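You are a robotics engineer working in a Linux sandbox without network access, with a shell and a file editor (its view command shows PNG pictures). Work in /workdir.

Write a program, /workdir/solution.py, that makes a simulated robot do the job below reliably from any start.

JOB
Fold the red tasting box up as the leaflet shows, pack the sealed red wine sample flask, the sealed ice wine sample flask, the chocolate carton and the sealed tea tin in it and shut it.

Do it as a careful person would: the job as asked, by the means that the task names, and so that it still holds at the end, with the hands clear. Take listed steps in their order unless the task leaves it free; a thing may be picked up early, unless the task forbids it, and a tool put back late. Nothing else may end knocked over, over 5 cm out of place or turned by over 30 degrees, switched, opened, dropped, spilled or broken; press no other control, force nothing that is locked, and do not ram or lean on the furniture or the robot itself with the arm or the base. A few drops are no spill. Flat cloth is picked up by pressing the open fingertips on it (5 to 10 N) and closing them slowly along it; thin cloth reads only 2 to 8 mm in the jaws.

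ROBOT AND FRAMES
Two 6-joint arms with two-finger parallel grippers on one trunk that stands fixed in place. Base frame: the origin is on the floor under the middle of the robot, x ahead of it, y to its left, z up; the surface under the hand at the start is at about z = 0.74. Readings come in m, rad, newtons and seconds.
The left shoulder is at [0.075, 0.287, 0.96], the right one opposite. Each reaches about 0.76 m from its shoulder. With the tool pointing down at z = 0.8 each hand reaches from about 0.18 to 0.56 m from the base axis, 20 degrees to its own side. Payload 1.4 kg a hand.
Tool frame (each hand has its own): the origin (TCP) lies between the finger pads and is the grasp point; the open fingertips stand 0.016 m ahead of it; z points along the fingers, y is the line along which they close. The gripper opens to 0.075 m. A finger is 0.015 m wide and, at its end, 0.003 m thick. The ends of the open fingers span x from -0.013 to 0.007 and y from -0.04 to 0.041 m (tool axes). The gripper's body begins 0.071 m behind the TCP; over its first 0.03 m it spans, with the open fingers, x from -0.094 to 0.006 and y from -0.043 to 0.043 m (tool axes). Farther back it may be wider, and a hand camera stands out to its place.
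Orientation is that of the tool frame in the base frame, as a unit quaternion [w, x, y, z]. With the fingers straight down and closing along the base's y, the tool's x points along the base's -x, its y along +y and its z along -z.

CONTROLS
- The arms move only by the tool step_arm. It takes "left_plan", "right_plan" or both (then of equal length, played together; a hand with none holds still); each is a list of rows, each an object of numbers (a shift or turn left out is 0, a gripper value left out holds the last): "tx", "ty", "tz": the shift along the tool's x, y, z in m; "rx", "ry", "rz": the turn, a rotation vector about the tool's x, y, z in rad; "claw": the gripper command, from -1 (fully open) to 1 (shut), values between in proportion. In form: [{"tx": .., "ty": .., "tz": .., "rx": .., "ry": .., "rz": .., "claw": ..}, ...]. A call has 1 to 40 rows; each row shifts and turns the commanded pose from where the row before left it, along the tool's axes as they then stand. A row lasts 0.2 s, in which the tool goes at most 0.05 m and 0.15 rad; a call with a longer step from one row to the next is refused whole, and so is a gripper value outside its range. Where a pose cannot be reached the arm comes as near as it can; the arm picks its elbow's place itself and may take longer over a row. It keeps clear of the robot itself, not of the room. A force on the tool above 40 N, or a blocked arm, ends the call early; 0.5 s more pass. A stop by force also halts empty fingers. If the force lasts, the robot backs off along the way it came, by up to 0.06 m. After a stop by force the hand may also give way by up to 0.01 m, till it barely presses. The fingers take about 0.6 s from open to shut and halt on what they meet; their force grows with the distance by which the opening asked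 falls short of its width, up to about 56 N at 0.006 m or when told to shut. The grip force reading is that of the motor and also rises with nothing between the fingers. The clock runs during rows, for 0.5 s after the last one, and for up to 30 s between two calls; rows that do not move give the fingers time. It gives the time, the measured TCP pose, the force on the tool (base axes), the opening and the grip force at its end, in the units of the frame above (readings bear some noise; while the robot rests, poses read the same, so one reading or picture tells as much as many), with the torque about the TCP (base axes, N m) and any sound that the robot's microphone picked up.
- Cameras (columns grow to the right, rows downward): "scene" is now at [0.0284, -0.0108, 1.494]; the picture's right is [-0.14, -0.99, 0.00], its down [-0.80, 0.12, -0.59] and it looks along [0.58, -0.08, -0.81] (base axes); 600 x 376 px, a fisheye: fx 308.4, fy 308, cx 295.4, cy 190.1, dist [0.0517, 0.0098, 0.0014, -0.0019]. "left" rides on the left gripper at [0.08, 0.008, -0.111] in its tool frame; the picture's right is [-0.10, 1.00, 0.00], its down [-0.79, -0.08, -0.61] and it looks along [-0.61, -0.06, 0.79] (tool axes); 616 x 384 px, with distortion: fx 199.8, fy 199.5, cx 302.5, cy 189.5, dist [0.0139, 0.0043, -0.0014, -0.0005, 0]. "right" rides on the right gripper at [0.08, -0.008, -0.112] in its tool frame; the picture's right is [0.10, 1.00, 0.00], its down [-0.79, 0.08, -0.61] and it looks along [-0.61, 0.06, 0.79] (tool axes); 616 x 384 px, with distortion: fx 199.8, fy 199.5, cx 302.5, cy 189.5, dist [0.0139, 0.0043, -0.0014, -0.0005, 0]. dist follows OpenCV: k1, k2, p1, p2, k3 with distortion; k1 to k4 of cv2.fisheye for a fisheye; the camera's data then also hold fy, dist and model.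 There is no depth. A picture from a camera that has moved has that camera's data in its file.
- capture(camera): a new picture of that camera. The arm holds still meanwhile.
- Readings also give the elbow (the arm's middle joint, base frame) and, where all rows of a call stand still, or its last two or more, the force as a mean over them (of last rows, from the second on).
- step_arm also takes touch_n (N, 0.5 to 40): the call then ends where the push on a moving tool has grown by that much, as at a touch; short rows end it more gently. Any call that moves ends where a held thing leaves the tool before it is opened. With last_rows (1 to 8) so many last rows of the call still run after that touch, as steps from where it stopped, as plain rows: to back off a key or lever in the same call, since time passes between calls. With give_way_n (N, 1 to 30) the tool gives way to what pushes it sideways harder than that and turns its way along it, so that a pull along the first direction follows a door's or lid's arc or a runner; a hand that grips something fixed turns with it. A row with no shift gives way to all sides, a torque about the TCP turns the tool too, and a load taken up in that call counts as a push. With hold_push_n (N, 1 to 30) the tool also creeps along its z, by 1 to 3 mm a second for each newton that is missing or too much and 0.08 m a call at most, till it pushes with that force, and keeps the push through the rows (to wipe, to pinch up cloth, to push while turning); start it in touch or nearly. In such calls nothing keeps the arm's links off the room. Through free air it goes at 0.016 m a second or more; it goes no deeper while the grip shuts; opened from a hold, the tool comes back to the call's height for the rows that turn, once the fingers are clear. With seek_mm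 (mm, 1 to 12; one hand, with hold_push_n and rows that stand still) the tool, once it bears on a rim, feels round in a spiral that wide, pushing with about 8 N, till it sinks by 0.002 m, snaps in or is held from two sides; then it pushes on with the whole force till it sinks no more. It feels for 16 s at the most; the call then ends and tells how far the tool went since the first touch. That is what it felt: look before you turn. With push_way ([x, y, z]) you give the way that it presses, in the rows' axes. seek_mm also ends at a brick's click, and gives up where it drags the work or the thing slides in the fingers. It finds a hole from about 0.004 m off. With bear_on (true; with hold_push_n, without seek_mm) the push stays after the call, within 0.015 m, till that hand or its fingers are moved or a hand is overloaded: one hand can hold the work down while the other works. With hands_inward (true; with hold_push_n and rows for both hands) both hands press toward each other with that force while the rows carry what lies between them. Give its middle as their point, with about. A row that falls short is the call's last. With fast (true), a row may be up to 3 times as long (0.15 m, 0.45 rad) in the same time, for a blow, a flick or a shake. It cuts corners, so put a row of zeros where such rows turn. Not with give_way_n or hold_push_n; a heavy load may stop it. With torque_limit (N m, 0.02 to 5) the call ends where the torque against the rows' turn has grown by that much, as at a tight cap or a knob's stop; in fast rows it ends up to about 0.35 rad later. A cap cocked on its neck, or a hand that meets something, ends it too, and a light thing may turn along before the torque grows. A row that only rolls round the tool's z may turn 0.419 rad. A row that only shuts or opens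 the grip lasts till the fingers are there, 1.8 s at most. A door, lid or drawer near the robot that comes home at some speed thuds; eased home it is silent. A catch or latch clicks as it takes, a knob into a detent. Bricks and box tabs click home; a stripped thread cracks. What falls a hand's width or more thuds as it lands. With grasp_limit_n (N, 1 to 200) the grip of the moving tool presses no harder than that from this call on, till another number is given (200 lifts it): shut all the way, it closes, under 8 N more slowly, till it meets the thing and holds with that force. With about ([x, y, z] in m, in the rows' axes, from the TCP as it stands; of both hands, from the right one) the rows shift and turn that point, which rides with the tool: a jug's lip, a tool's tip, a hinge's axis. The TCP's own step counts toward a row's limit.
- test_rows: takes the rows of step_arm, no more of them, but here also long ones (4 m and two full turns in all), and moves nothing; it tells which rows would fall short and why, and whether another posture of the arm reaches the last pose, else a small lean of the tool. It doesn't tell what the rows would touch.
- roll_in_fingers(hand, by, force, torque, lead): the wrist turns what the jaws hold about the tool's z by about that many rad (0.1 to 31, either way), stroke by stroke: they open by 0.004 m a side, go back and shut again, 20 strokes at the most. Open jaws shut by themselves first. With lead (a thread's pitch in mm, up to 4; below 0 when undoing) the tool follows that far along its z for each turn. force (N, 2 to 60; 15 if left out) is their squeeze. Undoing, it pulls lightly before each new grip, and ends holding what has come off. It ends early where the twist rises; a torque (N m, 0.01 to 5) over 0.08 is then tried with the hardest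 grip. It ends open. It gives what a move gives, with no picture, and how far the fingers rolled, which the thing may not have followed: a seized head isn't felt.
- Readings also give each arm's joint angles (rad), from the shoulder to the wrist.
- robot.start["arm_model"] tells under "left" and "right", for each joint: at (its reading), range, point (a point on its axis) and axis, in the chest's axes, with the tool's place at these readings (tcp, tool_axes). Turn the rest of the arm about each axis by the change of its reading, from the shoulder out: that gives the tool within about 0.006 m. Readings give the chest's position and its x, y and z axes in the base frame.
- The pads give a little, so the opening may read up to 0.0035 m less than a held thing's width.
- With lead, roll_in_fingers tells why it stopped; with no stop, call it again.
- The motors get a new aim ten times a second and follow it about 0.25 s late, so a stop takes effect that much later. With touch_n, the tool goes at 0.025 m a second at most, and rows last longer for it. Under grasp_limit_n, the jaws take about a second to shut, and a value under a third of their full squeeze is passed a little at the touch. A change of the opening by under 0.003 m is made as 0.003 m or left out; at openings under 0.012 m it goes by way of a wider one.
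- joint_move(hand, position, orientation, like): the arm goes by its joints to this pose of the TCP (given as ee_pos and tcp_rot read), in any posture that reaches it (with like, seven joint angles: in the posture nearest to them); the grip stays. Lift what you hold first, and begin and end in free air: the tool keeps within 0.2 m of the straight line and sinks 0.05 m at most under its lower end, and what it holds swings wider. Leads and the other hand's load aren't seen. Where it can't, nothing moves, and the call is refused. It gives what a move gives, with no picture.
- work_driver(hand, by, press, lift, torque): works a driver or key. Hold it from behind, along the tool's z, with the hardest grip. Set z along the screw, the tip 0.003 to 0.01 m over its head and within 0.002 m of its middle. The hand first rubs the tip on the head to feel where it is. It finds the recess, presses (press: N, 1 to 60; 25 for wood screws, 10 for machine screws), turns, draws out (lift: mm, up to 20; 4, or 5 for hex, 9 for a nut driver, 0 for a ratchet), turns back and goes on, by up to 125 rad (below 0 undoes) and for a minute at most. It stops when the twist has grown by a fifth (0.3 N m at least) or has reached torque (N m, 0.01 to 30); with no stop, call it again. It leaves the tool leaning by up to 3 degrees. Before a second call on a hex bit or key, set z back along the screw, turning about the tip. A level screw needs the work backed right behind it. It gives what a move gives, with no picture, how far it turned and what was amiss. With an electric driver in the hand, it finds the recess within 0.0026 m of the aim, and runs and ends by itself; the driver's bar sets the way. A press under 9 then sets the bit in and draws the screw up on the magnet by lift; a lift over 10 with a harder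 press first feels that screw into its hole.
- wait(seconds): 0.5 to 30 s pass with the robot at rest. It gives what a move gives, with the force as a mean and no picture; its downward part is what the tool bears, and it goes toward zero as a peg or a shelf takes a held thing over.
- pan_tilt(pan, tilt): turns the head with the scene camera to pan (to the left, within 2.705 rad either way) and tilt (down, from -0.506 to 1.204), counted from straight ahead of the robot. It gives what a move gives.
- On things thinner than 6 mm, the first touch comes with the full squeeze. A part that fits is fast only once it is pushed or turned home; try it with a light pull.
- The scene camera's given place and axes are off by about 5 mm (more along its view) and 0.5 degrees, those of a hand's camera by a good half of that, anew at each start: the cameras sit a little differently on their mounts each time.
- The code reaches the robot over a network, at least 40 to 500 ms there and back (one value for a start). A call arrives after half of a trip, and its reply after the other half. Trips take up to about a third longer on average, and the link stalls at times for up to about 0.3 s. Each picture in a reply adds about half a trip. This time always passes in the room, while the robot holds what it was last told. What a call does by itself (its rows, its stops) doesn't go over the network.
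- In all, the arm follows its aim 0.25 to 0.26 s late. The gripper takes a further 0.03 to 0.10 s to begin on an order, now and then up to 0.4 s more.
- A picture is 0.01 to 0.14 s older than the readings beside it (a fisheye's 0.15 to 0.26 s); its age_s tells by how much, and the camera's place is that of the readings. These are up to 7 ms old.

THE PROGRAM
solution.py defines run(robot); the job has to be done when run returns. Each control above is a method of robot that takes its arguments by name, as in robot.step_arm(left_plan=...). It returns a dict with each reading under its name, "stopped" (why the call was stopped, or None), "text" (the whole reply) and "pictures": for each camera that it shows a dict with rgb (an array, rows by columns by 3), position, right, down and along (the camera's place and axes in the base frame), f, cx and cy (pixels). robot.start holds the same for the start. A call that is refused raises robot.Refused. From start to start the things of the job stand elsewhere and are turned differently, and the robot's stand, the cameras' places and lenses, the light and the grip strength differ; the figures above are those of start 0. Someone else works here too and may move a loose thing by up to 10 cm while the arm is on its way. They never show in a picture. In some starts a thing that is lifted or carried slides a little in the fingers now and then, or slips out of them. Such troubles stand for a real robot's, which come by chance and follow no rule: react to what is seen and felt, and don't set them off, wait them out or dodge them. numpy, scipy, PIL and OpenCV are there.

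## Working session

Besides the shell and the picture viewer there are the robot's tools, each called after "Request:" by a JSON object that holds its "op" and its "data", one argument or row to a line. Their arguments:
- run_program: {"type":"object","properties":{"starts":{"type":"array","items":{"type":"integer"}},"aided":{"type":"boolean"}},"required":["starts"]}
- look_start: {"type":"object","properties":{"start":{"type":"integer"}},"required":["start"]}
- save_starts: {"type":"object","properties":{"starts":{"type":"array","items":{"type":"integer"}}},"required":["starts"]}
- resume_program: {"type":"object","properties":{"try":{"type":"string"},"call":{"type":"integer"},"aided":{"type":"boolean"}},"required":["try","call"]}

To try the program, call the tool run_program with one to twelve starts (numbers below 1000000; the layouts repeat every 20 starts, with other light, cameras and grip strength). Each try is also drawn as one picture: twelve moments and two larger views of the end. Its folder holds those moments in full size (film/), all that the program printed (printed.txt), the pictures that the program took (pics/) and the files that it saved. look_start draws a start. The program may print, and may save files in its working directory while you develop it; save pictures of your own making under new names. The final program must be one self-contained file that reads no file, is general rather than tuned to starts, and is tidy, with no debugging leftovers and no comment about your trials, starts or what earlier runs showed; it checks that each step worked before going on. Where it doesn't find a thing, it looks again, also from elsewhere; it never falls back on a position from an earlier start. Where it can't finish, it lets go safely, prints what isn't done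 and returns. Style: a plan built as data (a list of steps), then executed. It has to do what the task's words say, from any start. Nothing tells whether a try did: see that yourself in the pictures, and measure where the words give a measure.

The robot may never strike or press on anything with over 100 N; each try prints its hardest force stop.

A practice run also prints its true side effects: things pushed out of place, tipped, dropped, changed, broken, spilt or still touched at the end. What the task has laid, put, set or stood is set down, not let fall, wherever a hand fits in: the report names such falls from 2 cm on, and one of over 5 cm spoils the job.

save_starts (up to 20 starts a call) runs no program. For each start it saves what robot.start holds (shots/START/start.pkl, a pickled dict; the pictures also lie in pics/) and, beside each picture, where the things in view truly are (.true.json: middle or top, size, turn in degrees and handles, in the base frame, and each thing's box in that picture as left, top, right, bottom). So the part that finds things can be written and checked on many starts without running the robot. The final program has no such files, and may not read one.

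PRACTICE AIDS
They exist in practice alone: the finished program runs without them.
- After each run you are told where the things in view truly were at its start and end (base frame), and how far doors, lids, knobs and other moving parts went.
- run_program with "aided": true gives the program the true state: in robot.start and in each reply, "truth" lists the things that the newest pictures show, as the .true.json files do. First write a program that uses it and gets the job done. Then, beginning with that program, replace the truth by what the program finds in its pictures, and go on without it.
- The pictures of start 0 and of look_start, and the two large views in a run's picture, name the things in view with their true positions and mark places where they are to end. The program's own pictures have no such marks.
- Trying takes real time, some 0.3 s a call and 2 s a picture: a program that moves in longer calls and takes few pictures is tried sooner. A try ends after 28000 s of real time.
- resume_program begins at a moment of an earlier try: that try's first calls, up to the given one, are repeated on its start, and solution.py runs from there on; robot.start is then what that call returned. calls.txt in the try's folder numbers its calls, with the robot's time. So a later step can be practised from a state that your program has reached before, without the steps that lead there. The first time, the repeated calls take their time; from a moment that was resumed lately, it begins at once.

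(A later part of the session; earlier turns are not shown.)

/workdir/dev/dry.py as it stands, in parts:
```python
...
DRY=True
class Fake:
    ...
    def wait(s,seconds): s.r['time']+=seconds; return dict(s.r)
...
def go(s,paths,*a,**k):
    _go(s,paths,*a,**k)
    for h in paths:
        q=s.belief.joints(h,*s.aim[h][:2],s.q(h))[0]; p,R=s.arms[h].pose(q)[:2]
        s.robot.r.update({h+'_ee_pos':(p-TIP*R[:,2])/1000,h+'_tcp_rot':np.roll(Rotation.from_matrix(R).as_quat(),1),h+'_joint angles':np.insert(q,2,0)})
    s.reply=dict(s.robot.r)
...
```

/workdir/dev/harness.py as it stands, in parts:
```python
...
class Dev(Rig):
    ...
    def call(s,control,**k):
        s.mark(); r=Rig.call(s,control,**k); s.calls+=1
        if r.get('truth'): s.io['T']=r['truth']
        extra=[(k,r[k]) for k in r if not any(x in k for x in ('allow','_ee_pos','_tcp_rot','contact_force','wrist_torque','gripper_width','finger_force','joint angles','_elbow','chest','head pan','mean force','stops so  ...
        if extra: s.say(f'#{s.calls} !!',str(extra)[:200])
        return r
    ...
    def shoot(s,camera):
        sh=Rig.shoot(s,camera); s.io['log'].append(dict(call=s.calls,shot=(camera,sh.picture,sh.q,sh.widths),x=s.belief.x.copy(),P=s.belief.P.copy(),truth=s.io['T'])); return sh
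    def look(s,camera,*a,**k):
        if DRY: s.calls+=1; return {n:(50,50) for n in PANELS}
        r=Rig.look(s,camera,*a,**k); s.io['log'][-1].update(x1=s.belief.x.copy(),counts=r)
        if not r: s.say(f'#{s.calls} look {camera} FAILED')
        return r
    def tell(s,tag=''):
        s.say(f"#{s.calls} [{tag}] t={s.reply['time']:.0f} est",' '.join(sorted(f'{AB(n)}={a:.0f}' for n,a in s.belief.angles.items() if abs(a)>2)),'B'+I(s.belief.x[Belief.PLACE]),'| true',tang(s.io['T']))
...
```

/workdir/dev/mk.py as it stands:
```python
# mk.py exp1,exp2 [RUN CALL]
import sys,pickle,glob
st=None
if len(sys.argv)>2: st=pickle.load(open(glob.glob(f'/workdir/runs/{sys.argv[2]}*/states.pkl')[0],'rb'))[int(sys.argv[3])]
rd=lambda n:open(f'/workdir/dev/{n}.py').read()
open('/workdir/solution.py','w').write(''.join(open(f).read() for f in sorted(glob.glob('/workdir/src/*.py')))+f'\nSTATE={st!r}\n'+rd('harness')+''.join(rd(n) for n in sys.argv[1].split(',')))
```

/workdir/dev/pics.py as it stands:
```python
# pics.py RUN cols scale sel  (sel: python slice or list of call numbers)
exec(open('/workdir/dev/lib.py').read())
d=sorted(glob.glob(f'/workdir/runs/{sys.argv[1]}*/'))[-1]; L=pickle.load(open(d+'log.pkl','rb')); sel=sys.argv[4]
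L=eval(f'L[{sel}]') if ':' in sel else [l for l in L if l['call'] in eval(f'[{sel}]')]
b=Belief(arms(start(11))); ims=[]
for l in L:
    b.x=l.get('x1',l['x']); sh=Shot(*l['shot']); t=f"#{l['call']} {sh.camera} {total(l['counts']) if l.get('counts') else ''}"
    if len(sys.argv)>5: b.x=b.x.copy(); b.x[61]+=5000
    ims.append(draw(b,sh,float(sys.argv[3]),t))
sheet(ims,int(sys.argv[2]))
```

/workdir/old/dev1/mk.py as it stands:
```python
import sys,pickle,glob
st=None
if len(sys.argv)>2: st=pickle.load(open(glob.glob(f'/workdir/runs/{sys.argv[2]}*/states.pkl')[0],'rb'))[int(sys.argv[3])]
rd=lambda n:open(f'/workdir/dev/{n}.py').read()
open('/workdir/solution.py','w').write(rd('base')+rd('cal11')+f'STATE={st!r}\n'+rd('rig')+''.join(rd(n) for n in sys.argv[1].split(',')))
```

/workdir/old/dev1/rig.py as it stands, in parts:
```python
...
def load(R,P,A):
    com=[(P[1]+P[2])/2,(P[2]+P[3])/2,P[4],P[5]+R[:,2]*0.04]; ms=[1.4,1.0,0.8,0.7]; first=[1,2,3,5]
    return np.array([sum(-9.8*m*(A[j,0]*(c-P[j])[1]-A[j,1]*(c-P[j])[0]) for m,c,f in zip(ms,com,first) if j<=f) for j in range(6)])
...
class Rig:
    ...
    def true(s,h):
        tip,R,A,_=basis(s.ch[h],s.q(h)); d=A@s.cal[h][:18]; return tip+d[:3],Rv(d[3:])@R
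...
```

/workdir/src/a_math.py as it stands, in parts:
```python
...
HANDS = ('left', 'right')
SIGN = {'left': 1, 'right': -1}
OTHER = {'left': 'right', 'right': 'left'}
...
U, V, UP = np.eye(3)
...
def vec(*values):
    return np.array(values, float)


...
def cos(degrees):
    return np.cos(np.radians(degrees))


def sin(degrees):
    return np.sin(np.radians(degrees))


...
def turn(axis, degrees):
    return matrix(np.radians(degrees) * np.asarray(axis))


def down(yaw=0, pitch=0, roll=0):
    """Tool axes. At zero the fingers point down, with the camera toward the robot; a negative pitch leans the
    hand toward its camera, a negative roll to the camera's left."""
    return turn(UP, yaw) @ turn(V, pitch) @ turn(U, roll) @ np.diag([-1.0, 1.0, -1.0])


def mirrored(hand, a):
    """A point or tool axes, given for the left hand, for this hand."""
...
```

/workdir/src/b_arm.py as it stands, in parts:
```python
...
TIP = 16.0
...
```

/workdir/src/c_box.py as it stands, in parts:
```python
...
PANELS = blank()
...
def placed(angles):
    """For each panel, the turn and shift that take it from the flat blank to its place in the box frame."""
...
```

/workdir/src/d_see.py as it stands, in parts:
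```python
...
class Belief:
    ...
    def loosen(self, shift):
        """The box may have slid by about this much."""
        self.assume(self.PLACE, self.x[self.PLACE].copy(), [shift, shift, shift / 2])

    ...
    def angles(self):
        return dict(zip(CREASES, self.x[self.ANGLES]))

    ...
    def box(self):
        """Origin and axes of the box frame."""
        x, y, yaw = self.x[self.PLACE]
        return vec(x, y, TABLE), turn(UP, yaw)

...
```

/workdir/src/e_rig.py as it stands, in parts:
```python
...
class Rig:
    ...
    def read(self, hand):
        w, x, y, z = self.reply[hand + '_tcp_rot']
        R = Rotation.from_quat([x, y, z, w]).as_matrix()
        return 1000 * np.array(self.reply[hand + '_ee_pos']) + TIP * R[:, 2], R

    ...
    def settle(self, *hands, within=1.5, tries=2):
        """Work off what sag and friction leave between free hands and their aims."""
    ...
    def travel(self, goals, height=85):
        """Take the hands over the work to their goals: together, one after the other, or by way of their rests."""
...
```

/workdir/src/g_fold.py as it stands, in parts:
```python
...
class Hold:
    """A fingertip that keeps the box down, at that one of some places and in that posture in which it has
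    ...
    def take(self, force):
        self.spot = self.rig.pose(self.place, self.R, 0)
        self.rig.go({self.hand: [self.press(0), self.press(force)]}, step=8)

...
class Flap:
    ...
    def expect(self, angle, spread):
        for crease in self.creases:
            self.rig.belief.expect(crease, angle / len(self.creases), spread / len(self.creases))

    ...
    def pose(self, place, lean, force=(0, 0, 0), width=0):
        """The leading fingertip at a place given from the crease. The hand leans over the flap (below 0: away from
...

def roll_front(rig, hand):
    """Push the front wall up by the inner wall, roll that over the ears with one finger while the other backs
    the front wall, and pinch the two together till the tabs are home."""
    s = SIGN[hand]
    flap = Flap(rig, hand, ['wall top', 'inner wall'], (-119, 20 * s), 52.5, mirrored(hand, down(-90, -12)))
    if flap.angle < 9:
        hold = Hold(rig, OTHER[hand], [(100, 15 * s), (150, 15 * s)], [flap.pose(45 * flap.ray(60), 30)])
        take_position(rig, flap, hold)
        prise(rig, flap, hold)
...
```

View /workdir/runs/015_start8/film.png

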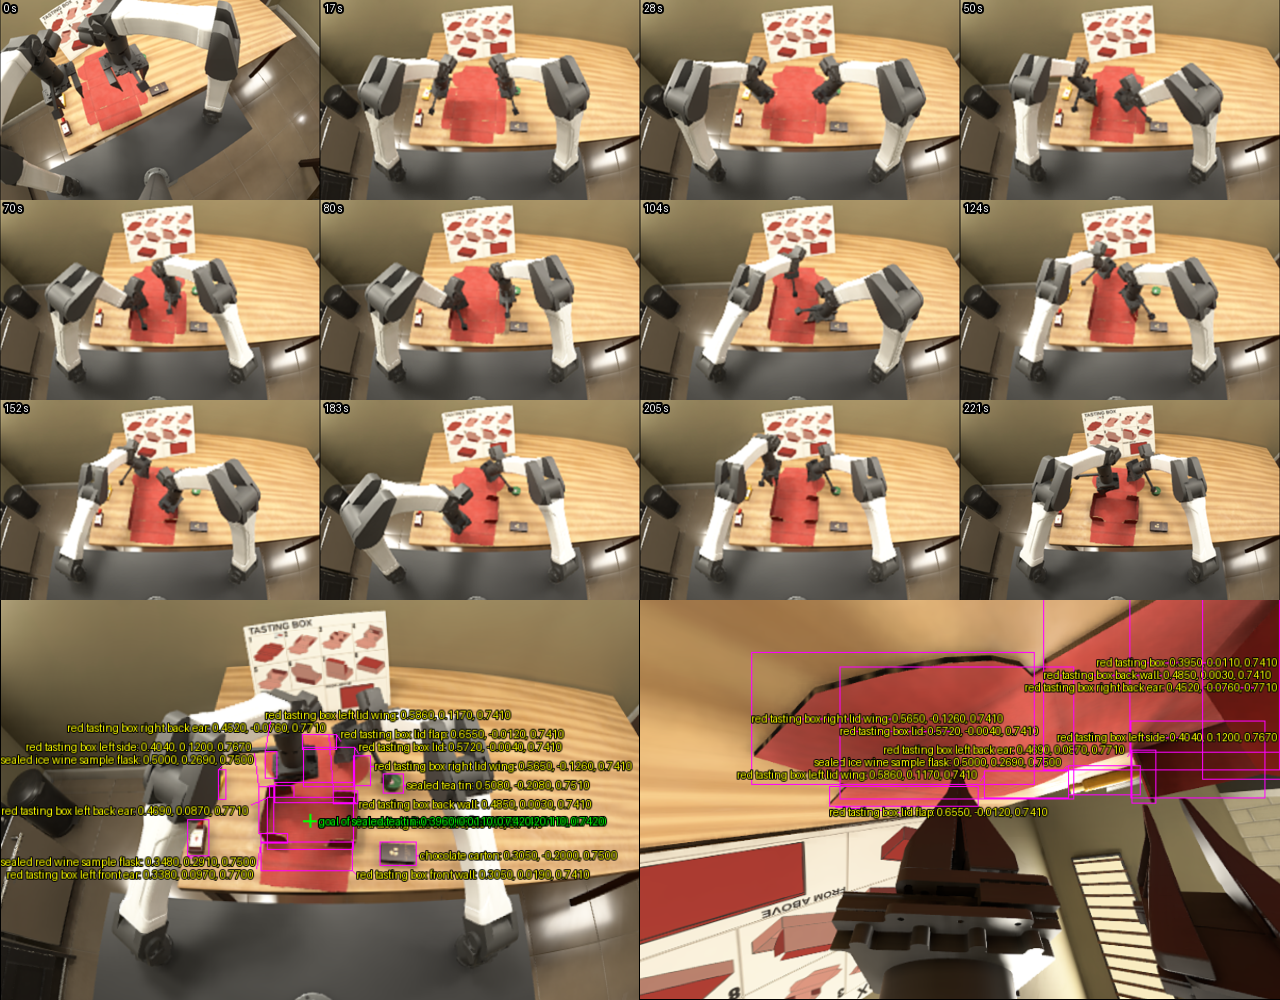

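```bash
cd /workdir && cat runs/015_start8/out.txt | tail -30; ls view start0/pics; python3 - <<'E'
import json
j=json.load(open('/workdir/shots/8/pics/000_scene.true.json'))
for t in j['things']: print(t)
E
```

```text
right front ear (180, 0) 148.10513160056465
hold [190.  50.   2.] [-0.53  0.63 -0.57] [ 0.37 -0.44 -0.82] 56
#71 fold_ear r -95,-85,33 e 0,0,3 F -2,-1,0 w23 | RFE=36 RS=82 B401,12,741,-5,0
#73 fold_ear r -27,-87,30 e 0,1,0 F -1,0,0 w1 | RFE=148 RS=83 B401,12,742,-5,0
#75 fold_ear r -66,-73,61 e -3,-1,-6 F 1,0,-2 w20 | RFE=86 RS=82 B401,12,741,-5,0
#76 [right front ear] t=133 est LS=82 RFE=89 RS=83 B400,12,-5 | true RFE=86 RS=82 B401,12,741,-5,0
right back ear (0, 0) 147.00361528669987
hold [190.  50.   2.] [-0.6   0.51 -0.61] [ 0.22 -0.63 -0.74] 48
#80 fold_ear r 103,-110,25 e -1,-1,-1 F 0,0,0 w23 | LS=82 RFE=86 RS=82 B399,12,741,-5,0
#81 fold_ear r 29,-87,28 e 2,0,-1 F 4,2,0 w1 | RBE=147 RFE=86 RS=84 B399,11,741,-5,0
#83 fold_ear r 61,-72,58 e -3,0,-9 F 0,0,0 w20 | RBE=86 RFE=86 RS=83 B399,11,741,-5,0
#84 [right back ear] t=156 est LS=82 RBE=88 RFE=86 RS=83 B399,12,-5 | true RBE=86 RFE=86 RS=83 B399,11,741,-5,0
left front ear (0, 8) 96.14853880645632
hold [190. -50.   2.] [-0.77  0.28 -0.57] [ 0.54 -0.2  -0.82] 56
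#88 fold_ear l -101,112,26 e 3,2,-1 F 0,0,1 w24 | LS=82 RBE=86 B398,11,741,-5,0
#90 fold_ear l -56,65,32 e 2,-4,-1 F 3,-2,-1 w1 | LFE=96 LS=82 RBE=86 B398,11,741,-5,0
#91 fold_ear l -93,81,61 e -3,-2,-5 F 0,0,-2 w20 | LFE=48 LS=82 RBE=86 B398,11,741,-5,0
#92 [left front ear] t=173 est LFE=50 LS=82 RBE=86 RFE=86 RS=83 B395,11,-5 | true LFE=48 LS=82 RBE=86 B398,11,741,-5,0
left front ear (180, 0) 148.68912328387378
hold [190. -50.   2.] [-0.53 -0.63 -0.57] [ 0.37  0.44 -0.82] 56
#96 fold_ear l -90,78,31 e -1,0,0 F 1,0,2 w23 | LFE=48 LS=82 RBE=86 B396,11,741,-5,0
#97 fold_ear l -27,88,29 e 0,0,0 F -1,1,0 w1 | LFE=148 LS=83 RBE=86 B396,11,741,-5,0
#99 fold_ear l -66,73,62 e -3,0,-6 F 0,-1,-1 w20 | LFE=87 LS=82 RBE=86 B396,11,741,-5,0
#100 [left front ear] t=198 est LFE=89 LS=83 RBE=86 RFE=86 RS=83 B394,12,-5 | true LFE=87 LS=82 RBE=86 B396,11,741,-5,0
left back ear (0, 0) 137.98482445606206
hold [190. -50.   2.] [-0.6  -0.51 -0.61] [ 0.22  0.63 -0.74] 49
#104 fold_ear l 105,107,25 e 1,-2,-1 F -4,2,0 w23 | LFE=87 LS=82 RBE=86 RS=83 B395,11,741,-5,0
#106 fold_ear l 31,83,28 e -1,2,-2 F 1,-1,1 w1 | LBE=137 LFE=87 LS=83 RBE=86 B395,11,741,-5,0
#108 fold_ear l 63,74,60 e -4,1,-8 F 1,0,0 w20 | LBE=80 LFE=87 LS=82 RBE=86 B395,11,741,-5,0
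#109 [left back ear] t=221 est LBE=83 LFE=87 LS=83 RBE=86 RFE=86 RS=83 B395,11,-5 | true LBE=80 LFE=87 LS=82 RBE=86 RS=83 B395,11,741,-5,0
start0/pics:
000_left.json
000_left.png
000_right.json
000_right.png
000_scene.json
000_scene.png

view:
a.jpg
all0.jpg
all1.jpg
{'name': 'red tasting box', 'centre': [0.406, 0.012, 0.741], 'size': [0.212, 0.129, 0.002], 'yaw': -95.0, 'tilt': 0, 'foot_top_z': [0.74, 0.742], 'box': [167, 140, 253, 211]}
{'name': 'sealed red wine sample flask', 'centre': [0.348, 0.291, 0.75], 'size': [0.04, 0.096, 0.021], 'yaw': -89.0, 'tilt': 0, 'foot_top_z': [0.74, 0.761], 'box': [112, 221, 136, 259]}
{'name': 'red tasting box inside', 'top': [0.408, 0.012, 0.742], 'size': [0.186, 0.096], 'yaw': -95.0}
{'name': 'sealed ice wine sample flask', 'centre': [0.5, 0.269, 0.75], 'size': [0.04, 0.096, 0.021], 'yaw': -99.0, 'tilt': 0, 'foot_top_z': [0.74, 0.761], 'box': [110, 174, 124, 204]}
{'name': 'chocolate carton', 'centre': [0.305, -0.2, 0.75], 'size': [0.045, 0.085, 0.02], 'yaw': 175.0, 'tilt': 0, 'foot_top_z': [0.74, 0.76], 'box': [279, 153, 316, 182]}
{'name': 'sealed tea tin', 'centre': [0.508, -0.208, 0.751], 'size': [0.05, 0.05, 0.022], 'yaw': 47.0, 'tilt': 0, 'foot_top_z': [0.74, 0.762]}
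{'name': 'red tasting box left front ear', 'centre': [0.327, 0.152, 0.741], 'handles': [[0.304, 0.143, 0.741]], 'moves': 'turns', 'axis': [0.09, 1.0, 0.0], 'pivot': [0.357, 0.15, 0.741], 'now': -0.0, 'shut_open': [90.0, 0.0], 'box': [160, 210, 183, 236]}
{'name': 'red tasting box right front ear', 'centre': [0.303, -0.11, 0.741], 'handles': [[0.281, -0.104, 0.741]], 'moves': 'turns', 'axis': [0.09, 1.0, 0.0], 'pivot': [0.332, -0.114, 0.741], 'now': -0.0, 'shut_open': [90.0, 0.0], 'box': [254, 172, 278, 198]}
{'name': 'red tasting box wall top', 'centre': [0.288, 0.023, 0.741], 'moves': 'turns', 'axis': [0.09, 1.0, 0.0], 'pivot': [0.29, 0.023, 0.741], 'now': -0.0, 'shut_open': [90.0, 0.0], 'box': [184, 197, 261, 231]}
{'name': 'red tasting box front wall', 'centre': [0.316, 0.021, 0.741], 'moves': 'turns', 'axis': [0.09, 1.0, 0.0], 'pivot': [0.342, 0.018, 0.741], 'now': -0.0, 'shut_open': [90.0, 0.0], 'box': [178, 179, 261, 230]}
{'name': 'red tasting box left side', 'centre': [0.419, 0.144, 0.741], 'moves': 'turns', 'axis': [1.0, -0.09, 0.0], 'pivot': [0.416, 0.118, 0.741], 'now': 0.0, 'shut_open': [90.0, 0.0], 'box': [151, 169, 178, 216]}
{'name': 'red tasting box inner wall', 'centre': [0.26, 0.026, 0.741], 'handles': [[0.242, 0.027, 0.741]], 'moves': 'turns', 'axis': [0.09, 1.0, 0.0], 'pivot': [0.286, 0.024, 0.741], 'now': -0.0, 'shut_open': [90.0, 0.0], 'box': [185, 199, 267, 250]}
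{'name': 'red tasting box right side', 'centre': [0.394, -0.119, 0.741], 'moves': 'turns', 'axis': [-1.0, 0.09, 0.0], 'pivot': [0.397, -0.093, 0.741], 'now': 0.0, 'shut_open': [90.0, 0.0], 'box': [238, 134, 265, 179]}
{'name': 'red tasting box left back ear', 'centre': [0.508, 0.135, 0.741], 'handles': [[0.528, 0.123, 0.741]], 'moves': 'turns', 'axis': [-0.09, -1.0, 0.0], 'pivot': [0.48, 0.139, 0.741], 'now': 0.0, 'shut_open': [90.0, 0.0], 'box': [151, 152, 166, 175]}
{'name': 'red tasting box back wall', 'centre': [0.497, 0.004, 0.741], 'moves': 'turns', 'axis': [-0.09, -1.0, 0.0], 'pivot': [0.471, 0.007, 0.741], 'now': -0.0, 'shut_open': [90.0, 0.0], 'box': [162, 132, 237, 168]}
{'name': 'red tasting box right back ear', 'centre': [0.484, -0.127, 0.741], 'handles': [[0.505, -0.125, 0.741]], 'moves': 'turns', 'axis': [-0.09, -1.0, 0.0], 'pivot': [0.456, -0.125, 0.741], 'now': 0.0, 'shut_open': [90.0, 0.0]}
```

```bash
cd /workdir
python3 - <<'E'
import re
s=open('/workdir/src/g_fold.py').read()
s=s[:s.index('def roll_front')]
s+='''def pinching(direction, flip):
    """Tool axes, as on the flat blank, of fingers that pinch a panel and point this way along it."""
    along = vec(cos(direction), sin(direction), 0)
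    return np.c_[np.cross(flip * UP, along), flip * UP, along]


def tip_tray(rig, wall, angle, grip_u, pitch, crease_x):
    """Take the tray by both sides and tip it onto a wall, so that the table folds that wall up."""
    hinge, out = PANELS[wall].hinge, PANELS[wall].out
    slide = crease_x - rig.belief.box[0][0] - hinge[0]

    def grip(hand, tilt, width=0, lift=0, push=0):
        s, side = SIGN[hand], hand + ' side'
        R, shift = placed({side: min(rig.belief.angles[side], 90)})[side]
        tipped = turn(np.cross(UP, out), tilt)
        place = hinge + tipped @ (R @ vec(grip_u, s * (137 + lift), 0) + shift - hinge)
        return rig.pose(place + slide * U * (1 - cos(tilt)) / (1 - cos(angle)), tipped @ R @ pinching(-s * (90 + pitch), -s),
                        width, force=-push * UP)

    def both(stages, **options):
        rig.go({h: [grip(h, *stage) for stage in stages] for h in HANDS}, **options)

    rig.travel({h: grip(h, 0, 24, 35) for h in HANDS})
    rig.belief.loosen(3)
    for h in HANDS:
        rig.look(h)
    both([(0, 24, 25), (0, 24)], step=15)
    rig.settle(*HANDS, within=2.5, tries=1)
    tilts = np.linspace(0, angle, 15)
    both([(0,)] * 3 + [(a, 0, 0, 2) for a in tilts])
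    rig.wait(5)
    rig.shoot('scene')
    both([(a,) for a in tilts[::-1]] + [(0,)] + [(0, 20)] * 3 + [(0, 20, 40)])
    rig.belief.expect(wall, 0.6 * angle, 8)
    rig.belief.loosen(4)
    for h in HANDS:
        rig.look(h, 12)
    rig.tell(wall)


def roll_front(rig, hand):
    """Push the front wall up by the inner wall, roll that over the ears with one finger while the other backs
    the front wall, and pinch the two together till the tabs are home."""
    s, v = SIGN[hand], 40 * SIGN[hand]
    R0 = mirrored(hand, down(-90, -15))
    ahead = np.sign(R0[0, 1]) * V

    def at(u, z, lean, width, push=0):
        return rig.pose((u, v, z), turn(V, lean) @ R0, width, ahead * width / 2, push * U)

    wall = rig.belief.angles['front wall']
    edge = vec(-65 - 108 * cos(wall), 108 * sin(wall))
    stages = [(*edge + (-14, 15), -10, 0), (*edge + (-10, -22), -10, 0), (-112, 70, -15, 0, 1), (-80, 72, -25, 20, 2), (-52, 66, -30, 45, 2),
              (-36, 56, -25, 42, 2), (-34, 45, -12, 36, 2), (-38, 30, 0, 30, 2), (-48, 18, 0, 20, 2), (-58, 15, 0, 10, 1), (-63, 15, 0, 0)]
    path = [at(*stage) for stage in stages]
    hold = Hold(rig, OTHER[hand], [(15, -45 * s), (15, -60 * s)], path)
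    rig.travel({hand: path[0], hold.hand: hold.above}, 110)
    hold.take(16)
    rig.belief.loosen(2)
    rig.look(hand)
    path = [at(*stage) for stage in stages]
    for a, b in ((0, 3), (3, 5), (5, 6), (6, 8), (8, 10), (10, 11)):
        rig.go({hand: path[a:b]}, step=12)
        rig.shoot(hand)
    rig.wait(2)
    rig.go({hand: [rig.pose((-63, v, z), R0, 26) for z in (15, 15, 15, 75)]})
    rig.shoot(hand)


'''
open('/workdir/src/g_fold.py','w').write(s)
E
cat > dev/e5.py <<'E'
def main(g):
    tip_tray(g,'front wall',72,-25,15,400)
    roll_front(g,'left')
    g.shoot('right');g.shoot('scene')
    if DRY: tip_tray(g,'back wall',85,25,-45,290)
E
python3 dev/mk.py e5 015 109 && python3 dev/dry.py 8; cat /tmp/dry/out.txt | cut -c1-150
```

```text
8 hold [ 15. -45.   2.] [-0.64 -0.69 -0.32] [ 0.    0.42 -0.91] 16
#143 1054, in run / File "solution.py", line 1061, in main / File "solution.py", line 961, in tip_tray / File "solution.py", line 952, in both / File "/workdir/dev/dry.py", line 24, in go / File "solution.py", line 1034, in go / File "solution.py", line 648, in go / File "solution.py", line 639, in route OutOfReach: the left hand cannot reach [-77. 110.  43.]
 sim s 46
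#110 go l -30,115,65 e -5,0,-1 F 1,0,0 w24 r -25,-114,61 e 0,0,-5 F -3,-3,10 w24 | 
#113 go l -30,110,31 e -5,1,-1 F 1,0,0 w24 r -25,-110,26 e 0,0,-5 F -3,-3,10 w24 | 
#114 go l -29,117,37 e -17,8,-11 F 1,0,0 w0 r -19,-116,36 e -7,-6,-12 F -3,-3,10 w0 | 
#117 go l -30,115,70 e -5,0,-1 F 1,0,0 w20 r -25,-114,66 e 0,0,-5 F -3,-3,10 w20 | 
#119 [front wall] t=240 est FW=43 LBE=83 LFE=87 LS=83 RBE=86 RFE=86 RS=83 B395,11,-5 | true 
hold [ 15. -45.   2.] [-0.64 -0.69 -0.32] [ 0.    0.42 -0.91] 16
#120 go l -163,45,85 e -5,5,-4 F 1,0,0 w0 r 15,-45,7 e 0,0,-5 F -3,-3,10 w0 | 
#121 go r -18,-87,-53 e -33,-42,-55 F -3,-3,10 w0 | 
#123 go l -112,43,70 e 0,3,0 F 1,0,0 w0 | 
#125 go l -68,43,59 e 4,3,5 F 1,0,0 w45 | 
#127 go l -50,42,52 e 5,2,5 F 1,0,0 w42 | 
#129 go l -44,40,33 e 9,0,3 F 1,0,0 w30 | 
#131 go l -62,42,16 e 1,2,1 F 1,0,0 w10 | 
#133 go l -69,43,14 e -6,3,-1 F 1,0,0 w0 | 
#136 go l -69,43,73 e -6,3,-2 F 1,0,0 w26 | 
#140 go l 17,116,64 e -8,2,-2 F 1,0,0 w24 r 25,-114,63 e 0,0,-3 F -3,-3,10 w24 | 
#143 go l 17,112,30 e -8,2,-1 F 1,0,0 w24 r 25,-110,28 e 0,0,-4 F -3,-3,10 w24 | 
#143 go l 25,110,32 e 0,0,0 F 1,0,0 w24 r 25,-110,32 e 0,0,0 F -3,-3,10 w24 | 
#143 1054, in run / File "solution.py", line 1061, in main / File "solution.py", line 961, in tip_tray / File "solution.py", line 952, in both / File 
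```

Request:
{"op": "resume_program", "data": {
  "try": "015_start8",
  "call": 110,
  "aided": true
}}

```text
start 8: the program ran to its end; ended at 268 s after 31 calls; force stops 0; side effects: tasting box is still touched; tasting box inner is still touched; picture: runs/016_start8/film.png
truly, at the start (base frame, m): red tasting box middle [0.406, 0.012, 0.741], turned -95.0 degrees; sealed red wine sample flask middle [0.348, 0.291, 0.75], turned -89.0 degrees; red tasting box inside top [0.408, 0.012, 0.742], turned -95.0 degrees; sealed ice wine sample flask middle [0.5, 0.269, 0.75], turned -99.0 degrees; chocolate carton middle [0.305, -0.2, 0.75], turned 175.0 degrees; sealed tea tin middle [0.508, -0.208, 0.751], turned 47.0 degrees; red tasting box left front ear middle [0.327, 0.152, 0.741], turned to -0.0 degrees (shut 90.0, open 0.0); red tasting box right front ear middle [0.303, -0.11, 0.741], turned to -0.0 degrees (shut 90.0, open 0.0); red tasting box wall top middle [0.288, 0.023, 0.741], turned to -0.0 degrees (shut 90.0, open 0.0); red tasting box front wall middle [0.316, 0.021, 0.741], turned to -0.0 degrees (shut 90.0, open 0.0); red tasting box left side middle [0.419, 0.144, 0.741], turned to 0.0 degrees (shut 90.0, open 0.0); red tasting box inner wall middle [0.26, 0.026, 0.741], turned to -0.0 degrees (shut 90.0, open 0.0); red tasting box right side middle [0.394, -0.119, 0.741], turned to 0.0 degrees (shut 90.0, open 0.0); red tasting box left back ear middle [0.508, 0.135, 0.741], turned to 0.0 degrees (shut 90.0, open 0.0); red tasting box back wall middle [0.497, 0.004, 0.741], turned to -0.0 degrees (shut 90.0, open 0.0); red tasting box right back ear middle [0.484, -0.127, 0.741], turned to 0.0 degrees (shut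 90.0, open 0.0)
truly, at the end (base frame, m): red tasting box middle [0.392, 0.011, 0.741], turned -96.0 degrees; sealed red wine sample flask middle [0.348, 0.291, 0.75], turned -89.0 degrees; red tasting box inside top [0.393, 0.011, 0.742], turned -96.0 degrees; chocolate carton middle [0.305, -0.2, 0.75], turned 175.0 degrees; sealed tea tin middle [0.508, -0.208, 0.751], turned 47.0 degrees; red tasting box inner wall middle [0.345, 0.016, 0.822], turned to 2.1 degrees (shut 90.0, open 0.0); red tasting box wall top middle [0.339, 0.017, 0.794], turned to -1.7 degrees (shut 90.0, open 0.0); red tasting box right back ear middle [0.446, -0.089, 0.777], turned to 85.7 degrees (shut 90.0, open 0.0); red tasting box right side middle [0.38, -0.107, 0.764], turned to 61.3 degrees (shut 90.0, open 0.0); red tasting box front wall middle [0.333, 0.017, 0.767], turned to 102.1 degrees (shut 90.0, open 0.0); red tasting box left front ear middle [0.351, 0.111, 0.776], turned to 114.2 degrees (shut 90.0, open 0.0); red tasting box right front ear middle [0.332, -0.078, 0.776], turned to 114.2 degrees (shut 90.0, open 0.0); red tasting box back wall middle [0.482, 0.002, 0.741], turned to 0.0 degrees (shut 90.0, open 0.0); red tasting box left side middle [0.403, 0.129, 0.764], turned to 61.2 degrees (shut 90.0, open 0.0); red tasting box left back ear middle [0.468, 0.099, 0.777], turned to 79.9 degrees (shut 90.0, open 0.0); red tasting box lid middle [0.569, -0.006, 0.741], turned to -0.0 degrees (shut 90.0, open 0.0)
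truly, parts that move: red tasting box left front ear turns from 90 (shut) to 0 (open) degrees: -0 at the start, -1.1 to 154.8 on the way, 114.2 at the end; red tasting box right front ear turns from 90 (shut) to 0 (open) degrees: -0 at the start, -4.7 to 154.8 on the way, 114.2 at the end; red tasting box wall top turns from 90 (shut) to 0 (open) degrees: -0 at the start, -19 to 5.2 on the way, -1.7 at the end; red tasting box front wall turns from 90 (shut) to 0 (open) degrees: -0 at the start, -0 to 134.1 on the way, 102.1 at the end; red tasting box left side turns from 90 (shut) to 0 (open) degrees: 0 at the start, 0 to 82.7 on the way, 61.2 at the end; red tasting box inner wall turns from 90 (shut) to 0 (open) degrees: -0 at the start, -14.1 to 3.8 on the way, 2.1 at the end; red tasting box right side turns from 90 (shut) to 0 (open) degrees: 0 at the start, 0 to 140 on the way, 61.3 at the end; red tasting box left back ear turns from 90 (shut) to 0 (open) degrees: 0 at the start, -1.1 to 137.4 on the way, 79.9 at the end
```

```bash
cd /workdir && cat runs/016_start8/out.txt | cut -c1-190; python3 dev/pics.py 016 3 0.8 2:14 raw
```

```text
#111 !! [('taken', '')]
#112 !! [('taken', '')]
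#113 both l -27,112,33 e -2,2,1 F 0,0,0 w23 r -26,-108,32 e -1,1,0 F 2,1,0 w24 | LBE=80 LFE=87 LS=82 RBE=86 RFE=86 RS=83 B393,11,741,-5,0
#115 both l -15,106,51 e -2,-3,4 F -3,1,9 w1 r -15,-112,45 e -3,-3,-2 F 0,-1,3 w1 | FW=72 LBE=80 LFE=86 LS=80 RBE=86 RFE=87 RS=84 B414,6,803,-5,72
#117 !! [('taken', '')]
#118 both l -30,114,65 e -5,-1,-6 F -4,1,0 w20 r -30,-113,65 e -5,1,-6 F -1,1,0 w20 | FW=38 LBE=80 LFE=85 LS=83 RBE=86 RFE=85 RS=83 B392,11,741,-6,0
#119 !! [('taken', '')]
#120 !! [('taken', '')]
#120 [front wall] t=244 est FW=38 LBE=81 LFE=87 LS=83 RBE=86 RFE=86 RS=83 B391,11,-6 | true FW=38 LBE=80 LFE=85 LS=83 RBE=86 RFE=85 RS=83 B392,11,741,-6,0
hold [ 15. -45.   2.] [-0.64 -0.69 -0.32] [ 0.    0.42 -0.91] 16
#123 !! [('taken', '')]
#124 roll_front l -120,44,66 e -8,4,-4 F -2,2,1 w0 | FW=57 IW=3 LBE=80 LFE=85 LS=82 RBE=86 RFE=85 RS=83 WT=3 B392,11,741,-6,0
#125 !! [('taken', '')]
#126 roll_front l -72,39,56 e -1,-1,1 F -2,0,2 w45 | FW=102 IW=4 LBE=80 LFE=125 LS=73 RBE=86 RFE=125 RS=73 WT=5 B392,11,741,-6,0
#127 !! [('taken', '')]
#128 roll_front l -56,40,51 e -1,0,4 F -4,2,2 w42 | FW=118 LBE=80 LFE=150 LS=67 RBE=86 RFE=149 RS=67 B392,11,741,-6,0
#129 !! [('taken', '')]
#130 roll_front l -49,37,44 e 4,-3,14 F -3,0,5 w29 | FW=128 IW=-11 LBE=80 LFE=155 LS=57 RBE=86 RFE=155 RS=57 WT=-11 B392,11,741,-6,0
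#131 !! [('taken', '')]
#132 roll_front l -38,35,40 e 25,-5,25 F 0,2,11 w9 | FW=134 IW=-14 LBE=80 LFE=154 LS=50 RBE=86 RFE=154 RS=50 WT=-19 B392,11,741,-6,0
#133 !! [('taken', '')]
#134 roll_front l -60,39,20 e 3,-1,5 F 1,0,3 w0 | FW=115 LBE=80 LFE=130 LS=56 RBE=86 RFE=130 RS=56 WT=-6 B392,11,741,-6,0
#135 !! [('taken', '')]
#137 roll_front l -71,39,67 e -8,-1,-8 F 0,-1,0 w26 | FW=102 IW=2 LBE=80 LFE=114 LS=61 RBE=86 RFE=114 RS=61 B392,11,741,-6,0
#138 !! [('taken', '')]
#139 !! [('taken', '')]
#140 !! [('taken', '')]
```

View /workdir/view/a.jpg

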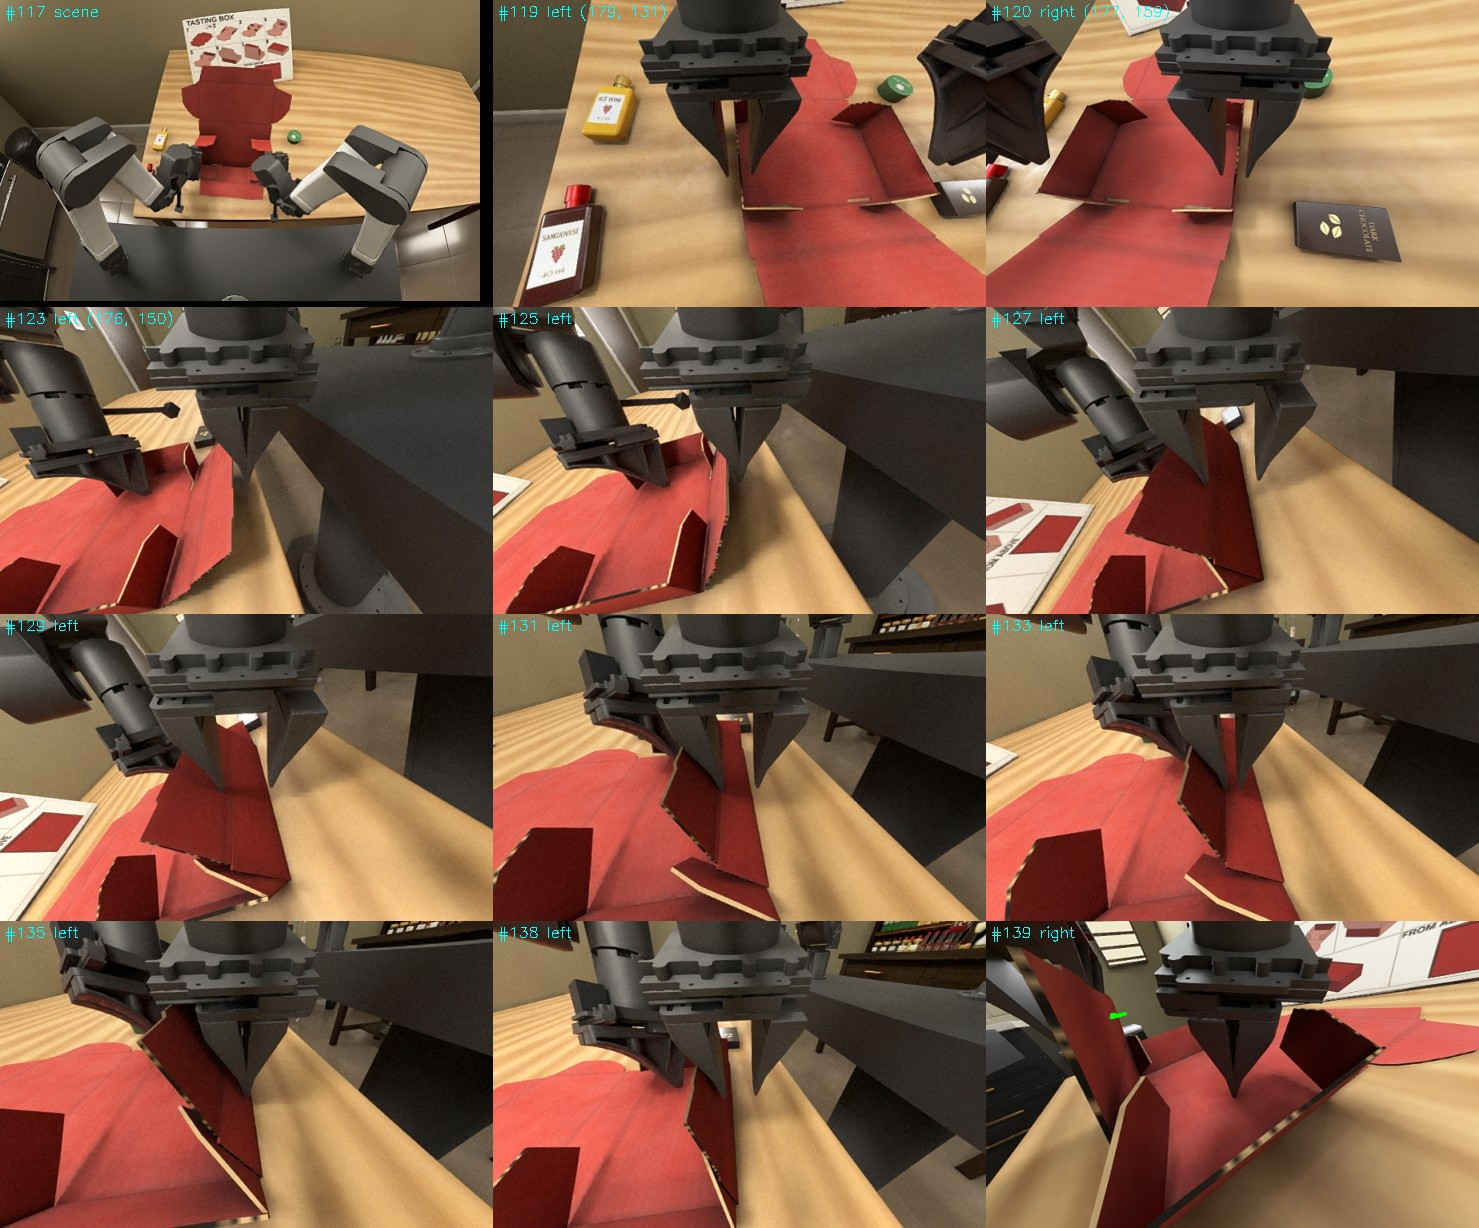

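```bash
cd /workdir && sed -i "s/'stopped','text','time','truth','pictures')/'stopped','text','time','truth','pictures','taken')/" dev/harness.py
python3 - <<'E'
s=open('/workdir/src/g_fold.py').read()
s=s[:s.index('def roll_front')]
s+='''def roll_front(rig, hand):
    """Push the front wall up against a side that the other hand keeps upright, roll the inner wall over the ears
    with one finger while the other backs the front wall, and pinch the two together till the tabs are home."""
    s, v, other = SIGN[hand], 15 * SIGN[hand], OTHER[hand]
    R0 = mirrored(hand, down(-90, -15))
    ahead = np.sign(R0[0, 1]) * V

    def at(wall, roll, lean, width, push=0, off=2):
        R, shift = placed({'front wall': wall, 'wall top': roll / 2, 'inner wall': roll / 2})['inner wall']
        place = R @ vec(-171.5, v, -off) + shift + 15 * turn(V, max(wall + roll, 104 + lean)) @ U
        return rig.pose(place, turn(V, lean) @ R0, width, ahead * width / 2, push * R[:, 2])

    def side(angle, width, lift=0, push=0):
        R, shift = placed({other + ' side': angle})[other + ' side']
        return rig.pose(R @ vec(12, -s * (135 + lift), 0) + shift, R @ pinching(s * 95, s), width, force=push * vec(0, s * 0.5, -1))

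    wall, now = rig.belief.angles['front wall'], rig.belief.angles[other + ' side']
    stages = [(wall, 0, -5, 0, 0, 14), (wall, 0, -5, 0), (60, 8, -15, 0, 1), (80, 22, -20, 20, 1.5), (90, 35, -25, 44, 2), (92, 60, -25, 44, 3), (92, 90, -20, 44, 4),
              (91, 115, -10, 40, 4), (90, 140, 0, 29, 3), (90, 165, 0, 15, 0), (90, 180, 0, 0, 0, -2)]
    rig.travel({hand: at(*stages[0]), other: side(now, 24, 35)}, 110)
    rig.go({other: [side(now, 24), side(now, 24), side(90, 0), side(90, 0), side(92, 0, 0, 6)]}, step=15)
    rig.belief.loosen(2)
    rig.belief.expect(other + ' side', 91, 2)
    rig.look(hand)
    path = [at(*stage) for stage in stages]
    for a, b in ((0, 3), (3, 5), (5, 6), (6, 7), (7, 8), (8, 9), (9, 10), (10, 11)):
        rig.go({hand: path[a:b]}, step=12)
        rig.shoot(hand)
    rig.wait(2)
    rig.go({hand: [rig.pose((-63, v, z), R0, 26) for z in (15, 15, 15, 75)]})
    rig.shoot(hand)


'''
open('/workdir/src/g_fold.py','w').write(s)
E
cat > dev/e5.py <<'E'
def main(g):
    roll_front(g,'left')
    g.shoot('right');g.shoot('scene')
E
python3 dev/mk.py e5 016 120 && python3 dev/dry.py 8; sed -n 108,125p runs/016_start8/calls.txt
```

```text
8  sim s 21
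108 221.0 s step_arm
109 221.0 s capture
110 221.3 s capture
111 225.4 s step_arm
112 225.6 s capture
113 226.1 s capture
114 227.8 s step_arm
115 228.5 s step_arm
116 233.1 s step_arm
117 238.7 s wait
118 238.8 s capture
119 244.1 s step_arm
120 244.2 s capture
121 244.8 s capture
122 250.2 s step_arm
123 252.5 s step_arm
124 252.6 s capture
125 255.7 s step_arm
```

Request:
{"op": "resume_program", "data": {
  "try": "016_start8",
  "call": 121,
  "aided": true
}}

```text
start 8: the program ran to its end; ended at 268 s after 24 calls; force stops 0; side effects: tasting box inner is still touched; tasting box right side is still touched; picture: runs/017_start8/film.png
truly, at the start (base frame, m): red tasting box middle [0.406, 0.012, 0.741], turned -95.0 degrees; sealed red wine sample flask middle [0.348, 0.291, 0.75], turned -89.0 degrees; red tasting box inside top [0.408, 0.012, 0.742], turned -95.0 degrees; sealed ice wine sample flask middle [0.5, 0.269, 0.75], turned -99.0 degrees; chocolate carton middle [0.305, -0.2, 0.75], turned 175.0 degrees; sealed tea tin middle [0.508, -0.208, 0.751], turned 47.0 degrees; red tasting box left front ear middle [0.327, 0.152, 0.741], turned to -0.0 degrees (shut 90.0, open 0.0); red tasting box right front ear middle [0.303, -0.11, 0.741], turned to -0.0 degrees (shut 90.0, open 0.0); red tasting box wall top middle [0.288, 0.023, 0.741], turned to -0.0 degrees (shut 90.0, open 0.0); red tasting box front wall middle [0.316, 0.021, 0.741], turned to -0.0 degrees (shut 90.0, open 0.0); red tasting box left side middle [0.419, 0.144, 0.741], turned to 0.0 degrees (shut 90.0, open 0.0); red tasting box inner wall middle [0.26, 0.026, 0.741], turned to -0.0 degrees (shut 90.0, open 0.0); red tasting box right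 side middle [0.394, -0.119, 0.741], turned to 0.0 degrees (shut 90.0, open 0.0); red tasting box left back ear middle [0.508, 0.135, 0.741], turned to 0.0 degrees (shut 90.0, open 0.0); red tasting box back wall middle [0.497, 0.004, 0.741], turned to -0.0 degrees (shut 90.0, open 0.0); red tasting box right back ear middle [0.484, -0.127, 0.741], turned to 0.0 degrees (shut 90.0, open 0.0)
truly, at the end (base frame, m): red tasting box middle [0.394, 0.018, 0.741], turned -96.0 degrees; sealed red wine sample flask middle [0.348, 0.291, 0.75], turned -89.0 degrees; red tasting box inside top [0.395, 0.018, 0.742], turned -96.0 degrees; sealed ice wine sample flask middle [0.5, 0.269, 0.75], turned -99.0 degrees; chocolate carton middle [0.305, -0.2, 0.75], turned 175.0 degrees; sealed tea tin middle [0.508, -0.208, 0.751], turned 47.0 degrees; red tasting box right side middle [0.384, -0.087, 0.767], turned to 90.5 degrees (shut 90.0, open 0.0); red tasting box inner wall middle [0.325, 0.025, 0.797], turned to 47.5 degrees (shut 90.0, open 0.0); red tasting box wall top middle [0.301, 0.027, 0.786], turned to 57.6 degrees (shut 90.0, open 0.0); red tasting box right back ear middle [0.45, -0.066, 0.766], turned to 85.7 degrees (shut 90.0, open 0.0); red tasting box front wall middle [0.315, 0.026, 0.762], turned to 54.4 degrees (shut 90.0, open 0.0); red tasting box left front ear middle [0.339, 0.104, 0.77], turned to 86.7 degrees (shut 90.0, open 0.0); red tasting box right front ear middle [0.324, -0.052, 0.767], turned to 88.4 degrees (shut 90.0, open 0.0); red tasting box left side middle [0.405, 0.127, 0.767], turned to 82.5 degrees (shut 90.0, open 0.0); red tasting box back wall middle [0.484, 0.009, 0.741], turned to 0.0 degrees (shut 90.0, open 0.0); red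 tasting box left back ear middle [0.469, 0.093, 0.77], turned to 79.8 degrees (shut 90.0, open 0.0)
truly, parts that move: red tasting box left front ear turns from 90 (shut) to 0 (open) degrees: -0 at the start, -0 to 95.3 on the way, 86.7 at the end; red tasting box right front ear turns from 90 (shut) to 0 (open) degrees: -0 at the start, -0 to 90.2 on the way, 88.4 at the end; red tasting box wall top turns from 90 (shut) to 0 (open) degrees: -0 at the start, -0 to 103.1 on the way, 57.6 at the end; red tasting box front wall turns from 90 (shut) to 0 (open) degrees: -0 at the start, -0 to 90.6 on the way, 54.4 at the end; red tasting box left side turns from 90 (shut) to 0 (open) degrees: 0 at the start, 0 to 90.6 on the way, 82.5 at the end; red tasting box inner wall turns from 90 (shut) to 0 (open) degrees: -0 at the start, -0 to 88.5 on the way, 47.5 at the end; red tasting box right side turns from 90 (shut) to 0 (open) degrees: 0 at the start, 0 to 90.5 on the way, 90.5 at the end; red tasting box left back ear turns from 90 (shut) to 0 (open) degrees: 0 at the start, 0 to 80 on the way, 79.8 at the end
```

```bash
cd /workdir && cat runs/017_start8/out.txt | cut -c1-190; python3 dev/pics.py 017 4 0.6 0:12 raw
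```

```text
#122 roll_front r 11,-97,26 e -1,8,-4 F 1,-2,6 w1 | FW=38 LFE=85 LS=82 RBE=86 RFE=87 RS=90 B395,17,741,-6,0
#124 roll_front l -118,19,75 e -5,4,-5 F -1,0,0 w0 | FW=58 IW=2 LFE=85 LS=82 RBE=86 RFE=88 RS=90 WT=3 B395,17,741,-6,0
#126 roll_front l -69,18,75 e -4,3,-2 F 0,-2,3 w44 | FW=91 IW=13 LBE=80 LFE=92 LS=82 RBE=86 RFE=90 RS=90 WT=18 B395,17,741,-6,0
#128 roll_front l -56,18,61 e -5,3,-4 F -3,0,4 w44 | FW=90 IW=14 LBE=80 LFE=95 LS=84 RBE=86 RFE=90 RS=90 WT=50 B395,17,741,-6,0
#130 roll_front l -54,18,42 e -9,3,-7 F -1,-1,4 w44 | FW=90 IW=12 LBE=80 LFE=93 LS=90 RBE=86 RFE=90 RS=90 WT=94 B395,17,741,-6,0
#132 roll_front l -57,18,34 e -9,3,-4 F 0,0,4 w40 | FW=90 IW=25 LBE=80 LFE=92 LS=91 RBE=86 RFE=90 RS=90 WT=103 B395,17,741,-6,0
#134 roll_front l -59,16,27 e -8,1,-2 F 0,1,3 w29 | FW=90 IW=46 LBE=80 LFE=91 LS=91 RBE=86 RFE=90 RS=90 WT=103 B394,17,741,-6,0
#136 roll_front l -59,16,26 e -1,1,6 F -2,2,6 w16 | FW=90 IW=61 LBE=80 LFE=90 LS=91 RBE=86 RFE=90 RS=90 WT=101 B394,17,741,-6,0
#138 roll_front l -61,15,26 e 2,0,9 F -2,1,7 w12 | FW=90 IW=85 LBE=80 LFE=90 LS=89 RBE=86 RFE=90 RS=90 WT=84 B394,17,741,-6,0
#141 roll_front l -65,18,69 e -2,3,-6 F 1,0,0 w26 | FW=54 IW=48 LBE=80 LFE=87 LS=83 RBE=86 RFE=88 RS=90 WT=58 B394,18,741,-6,0
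```

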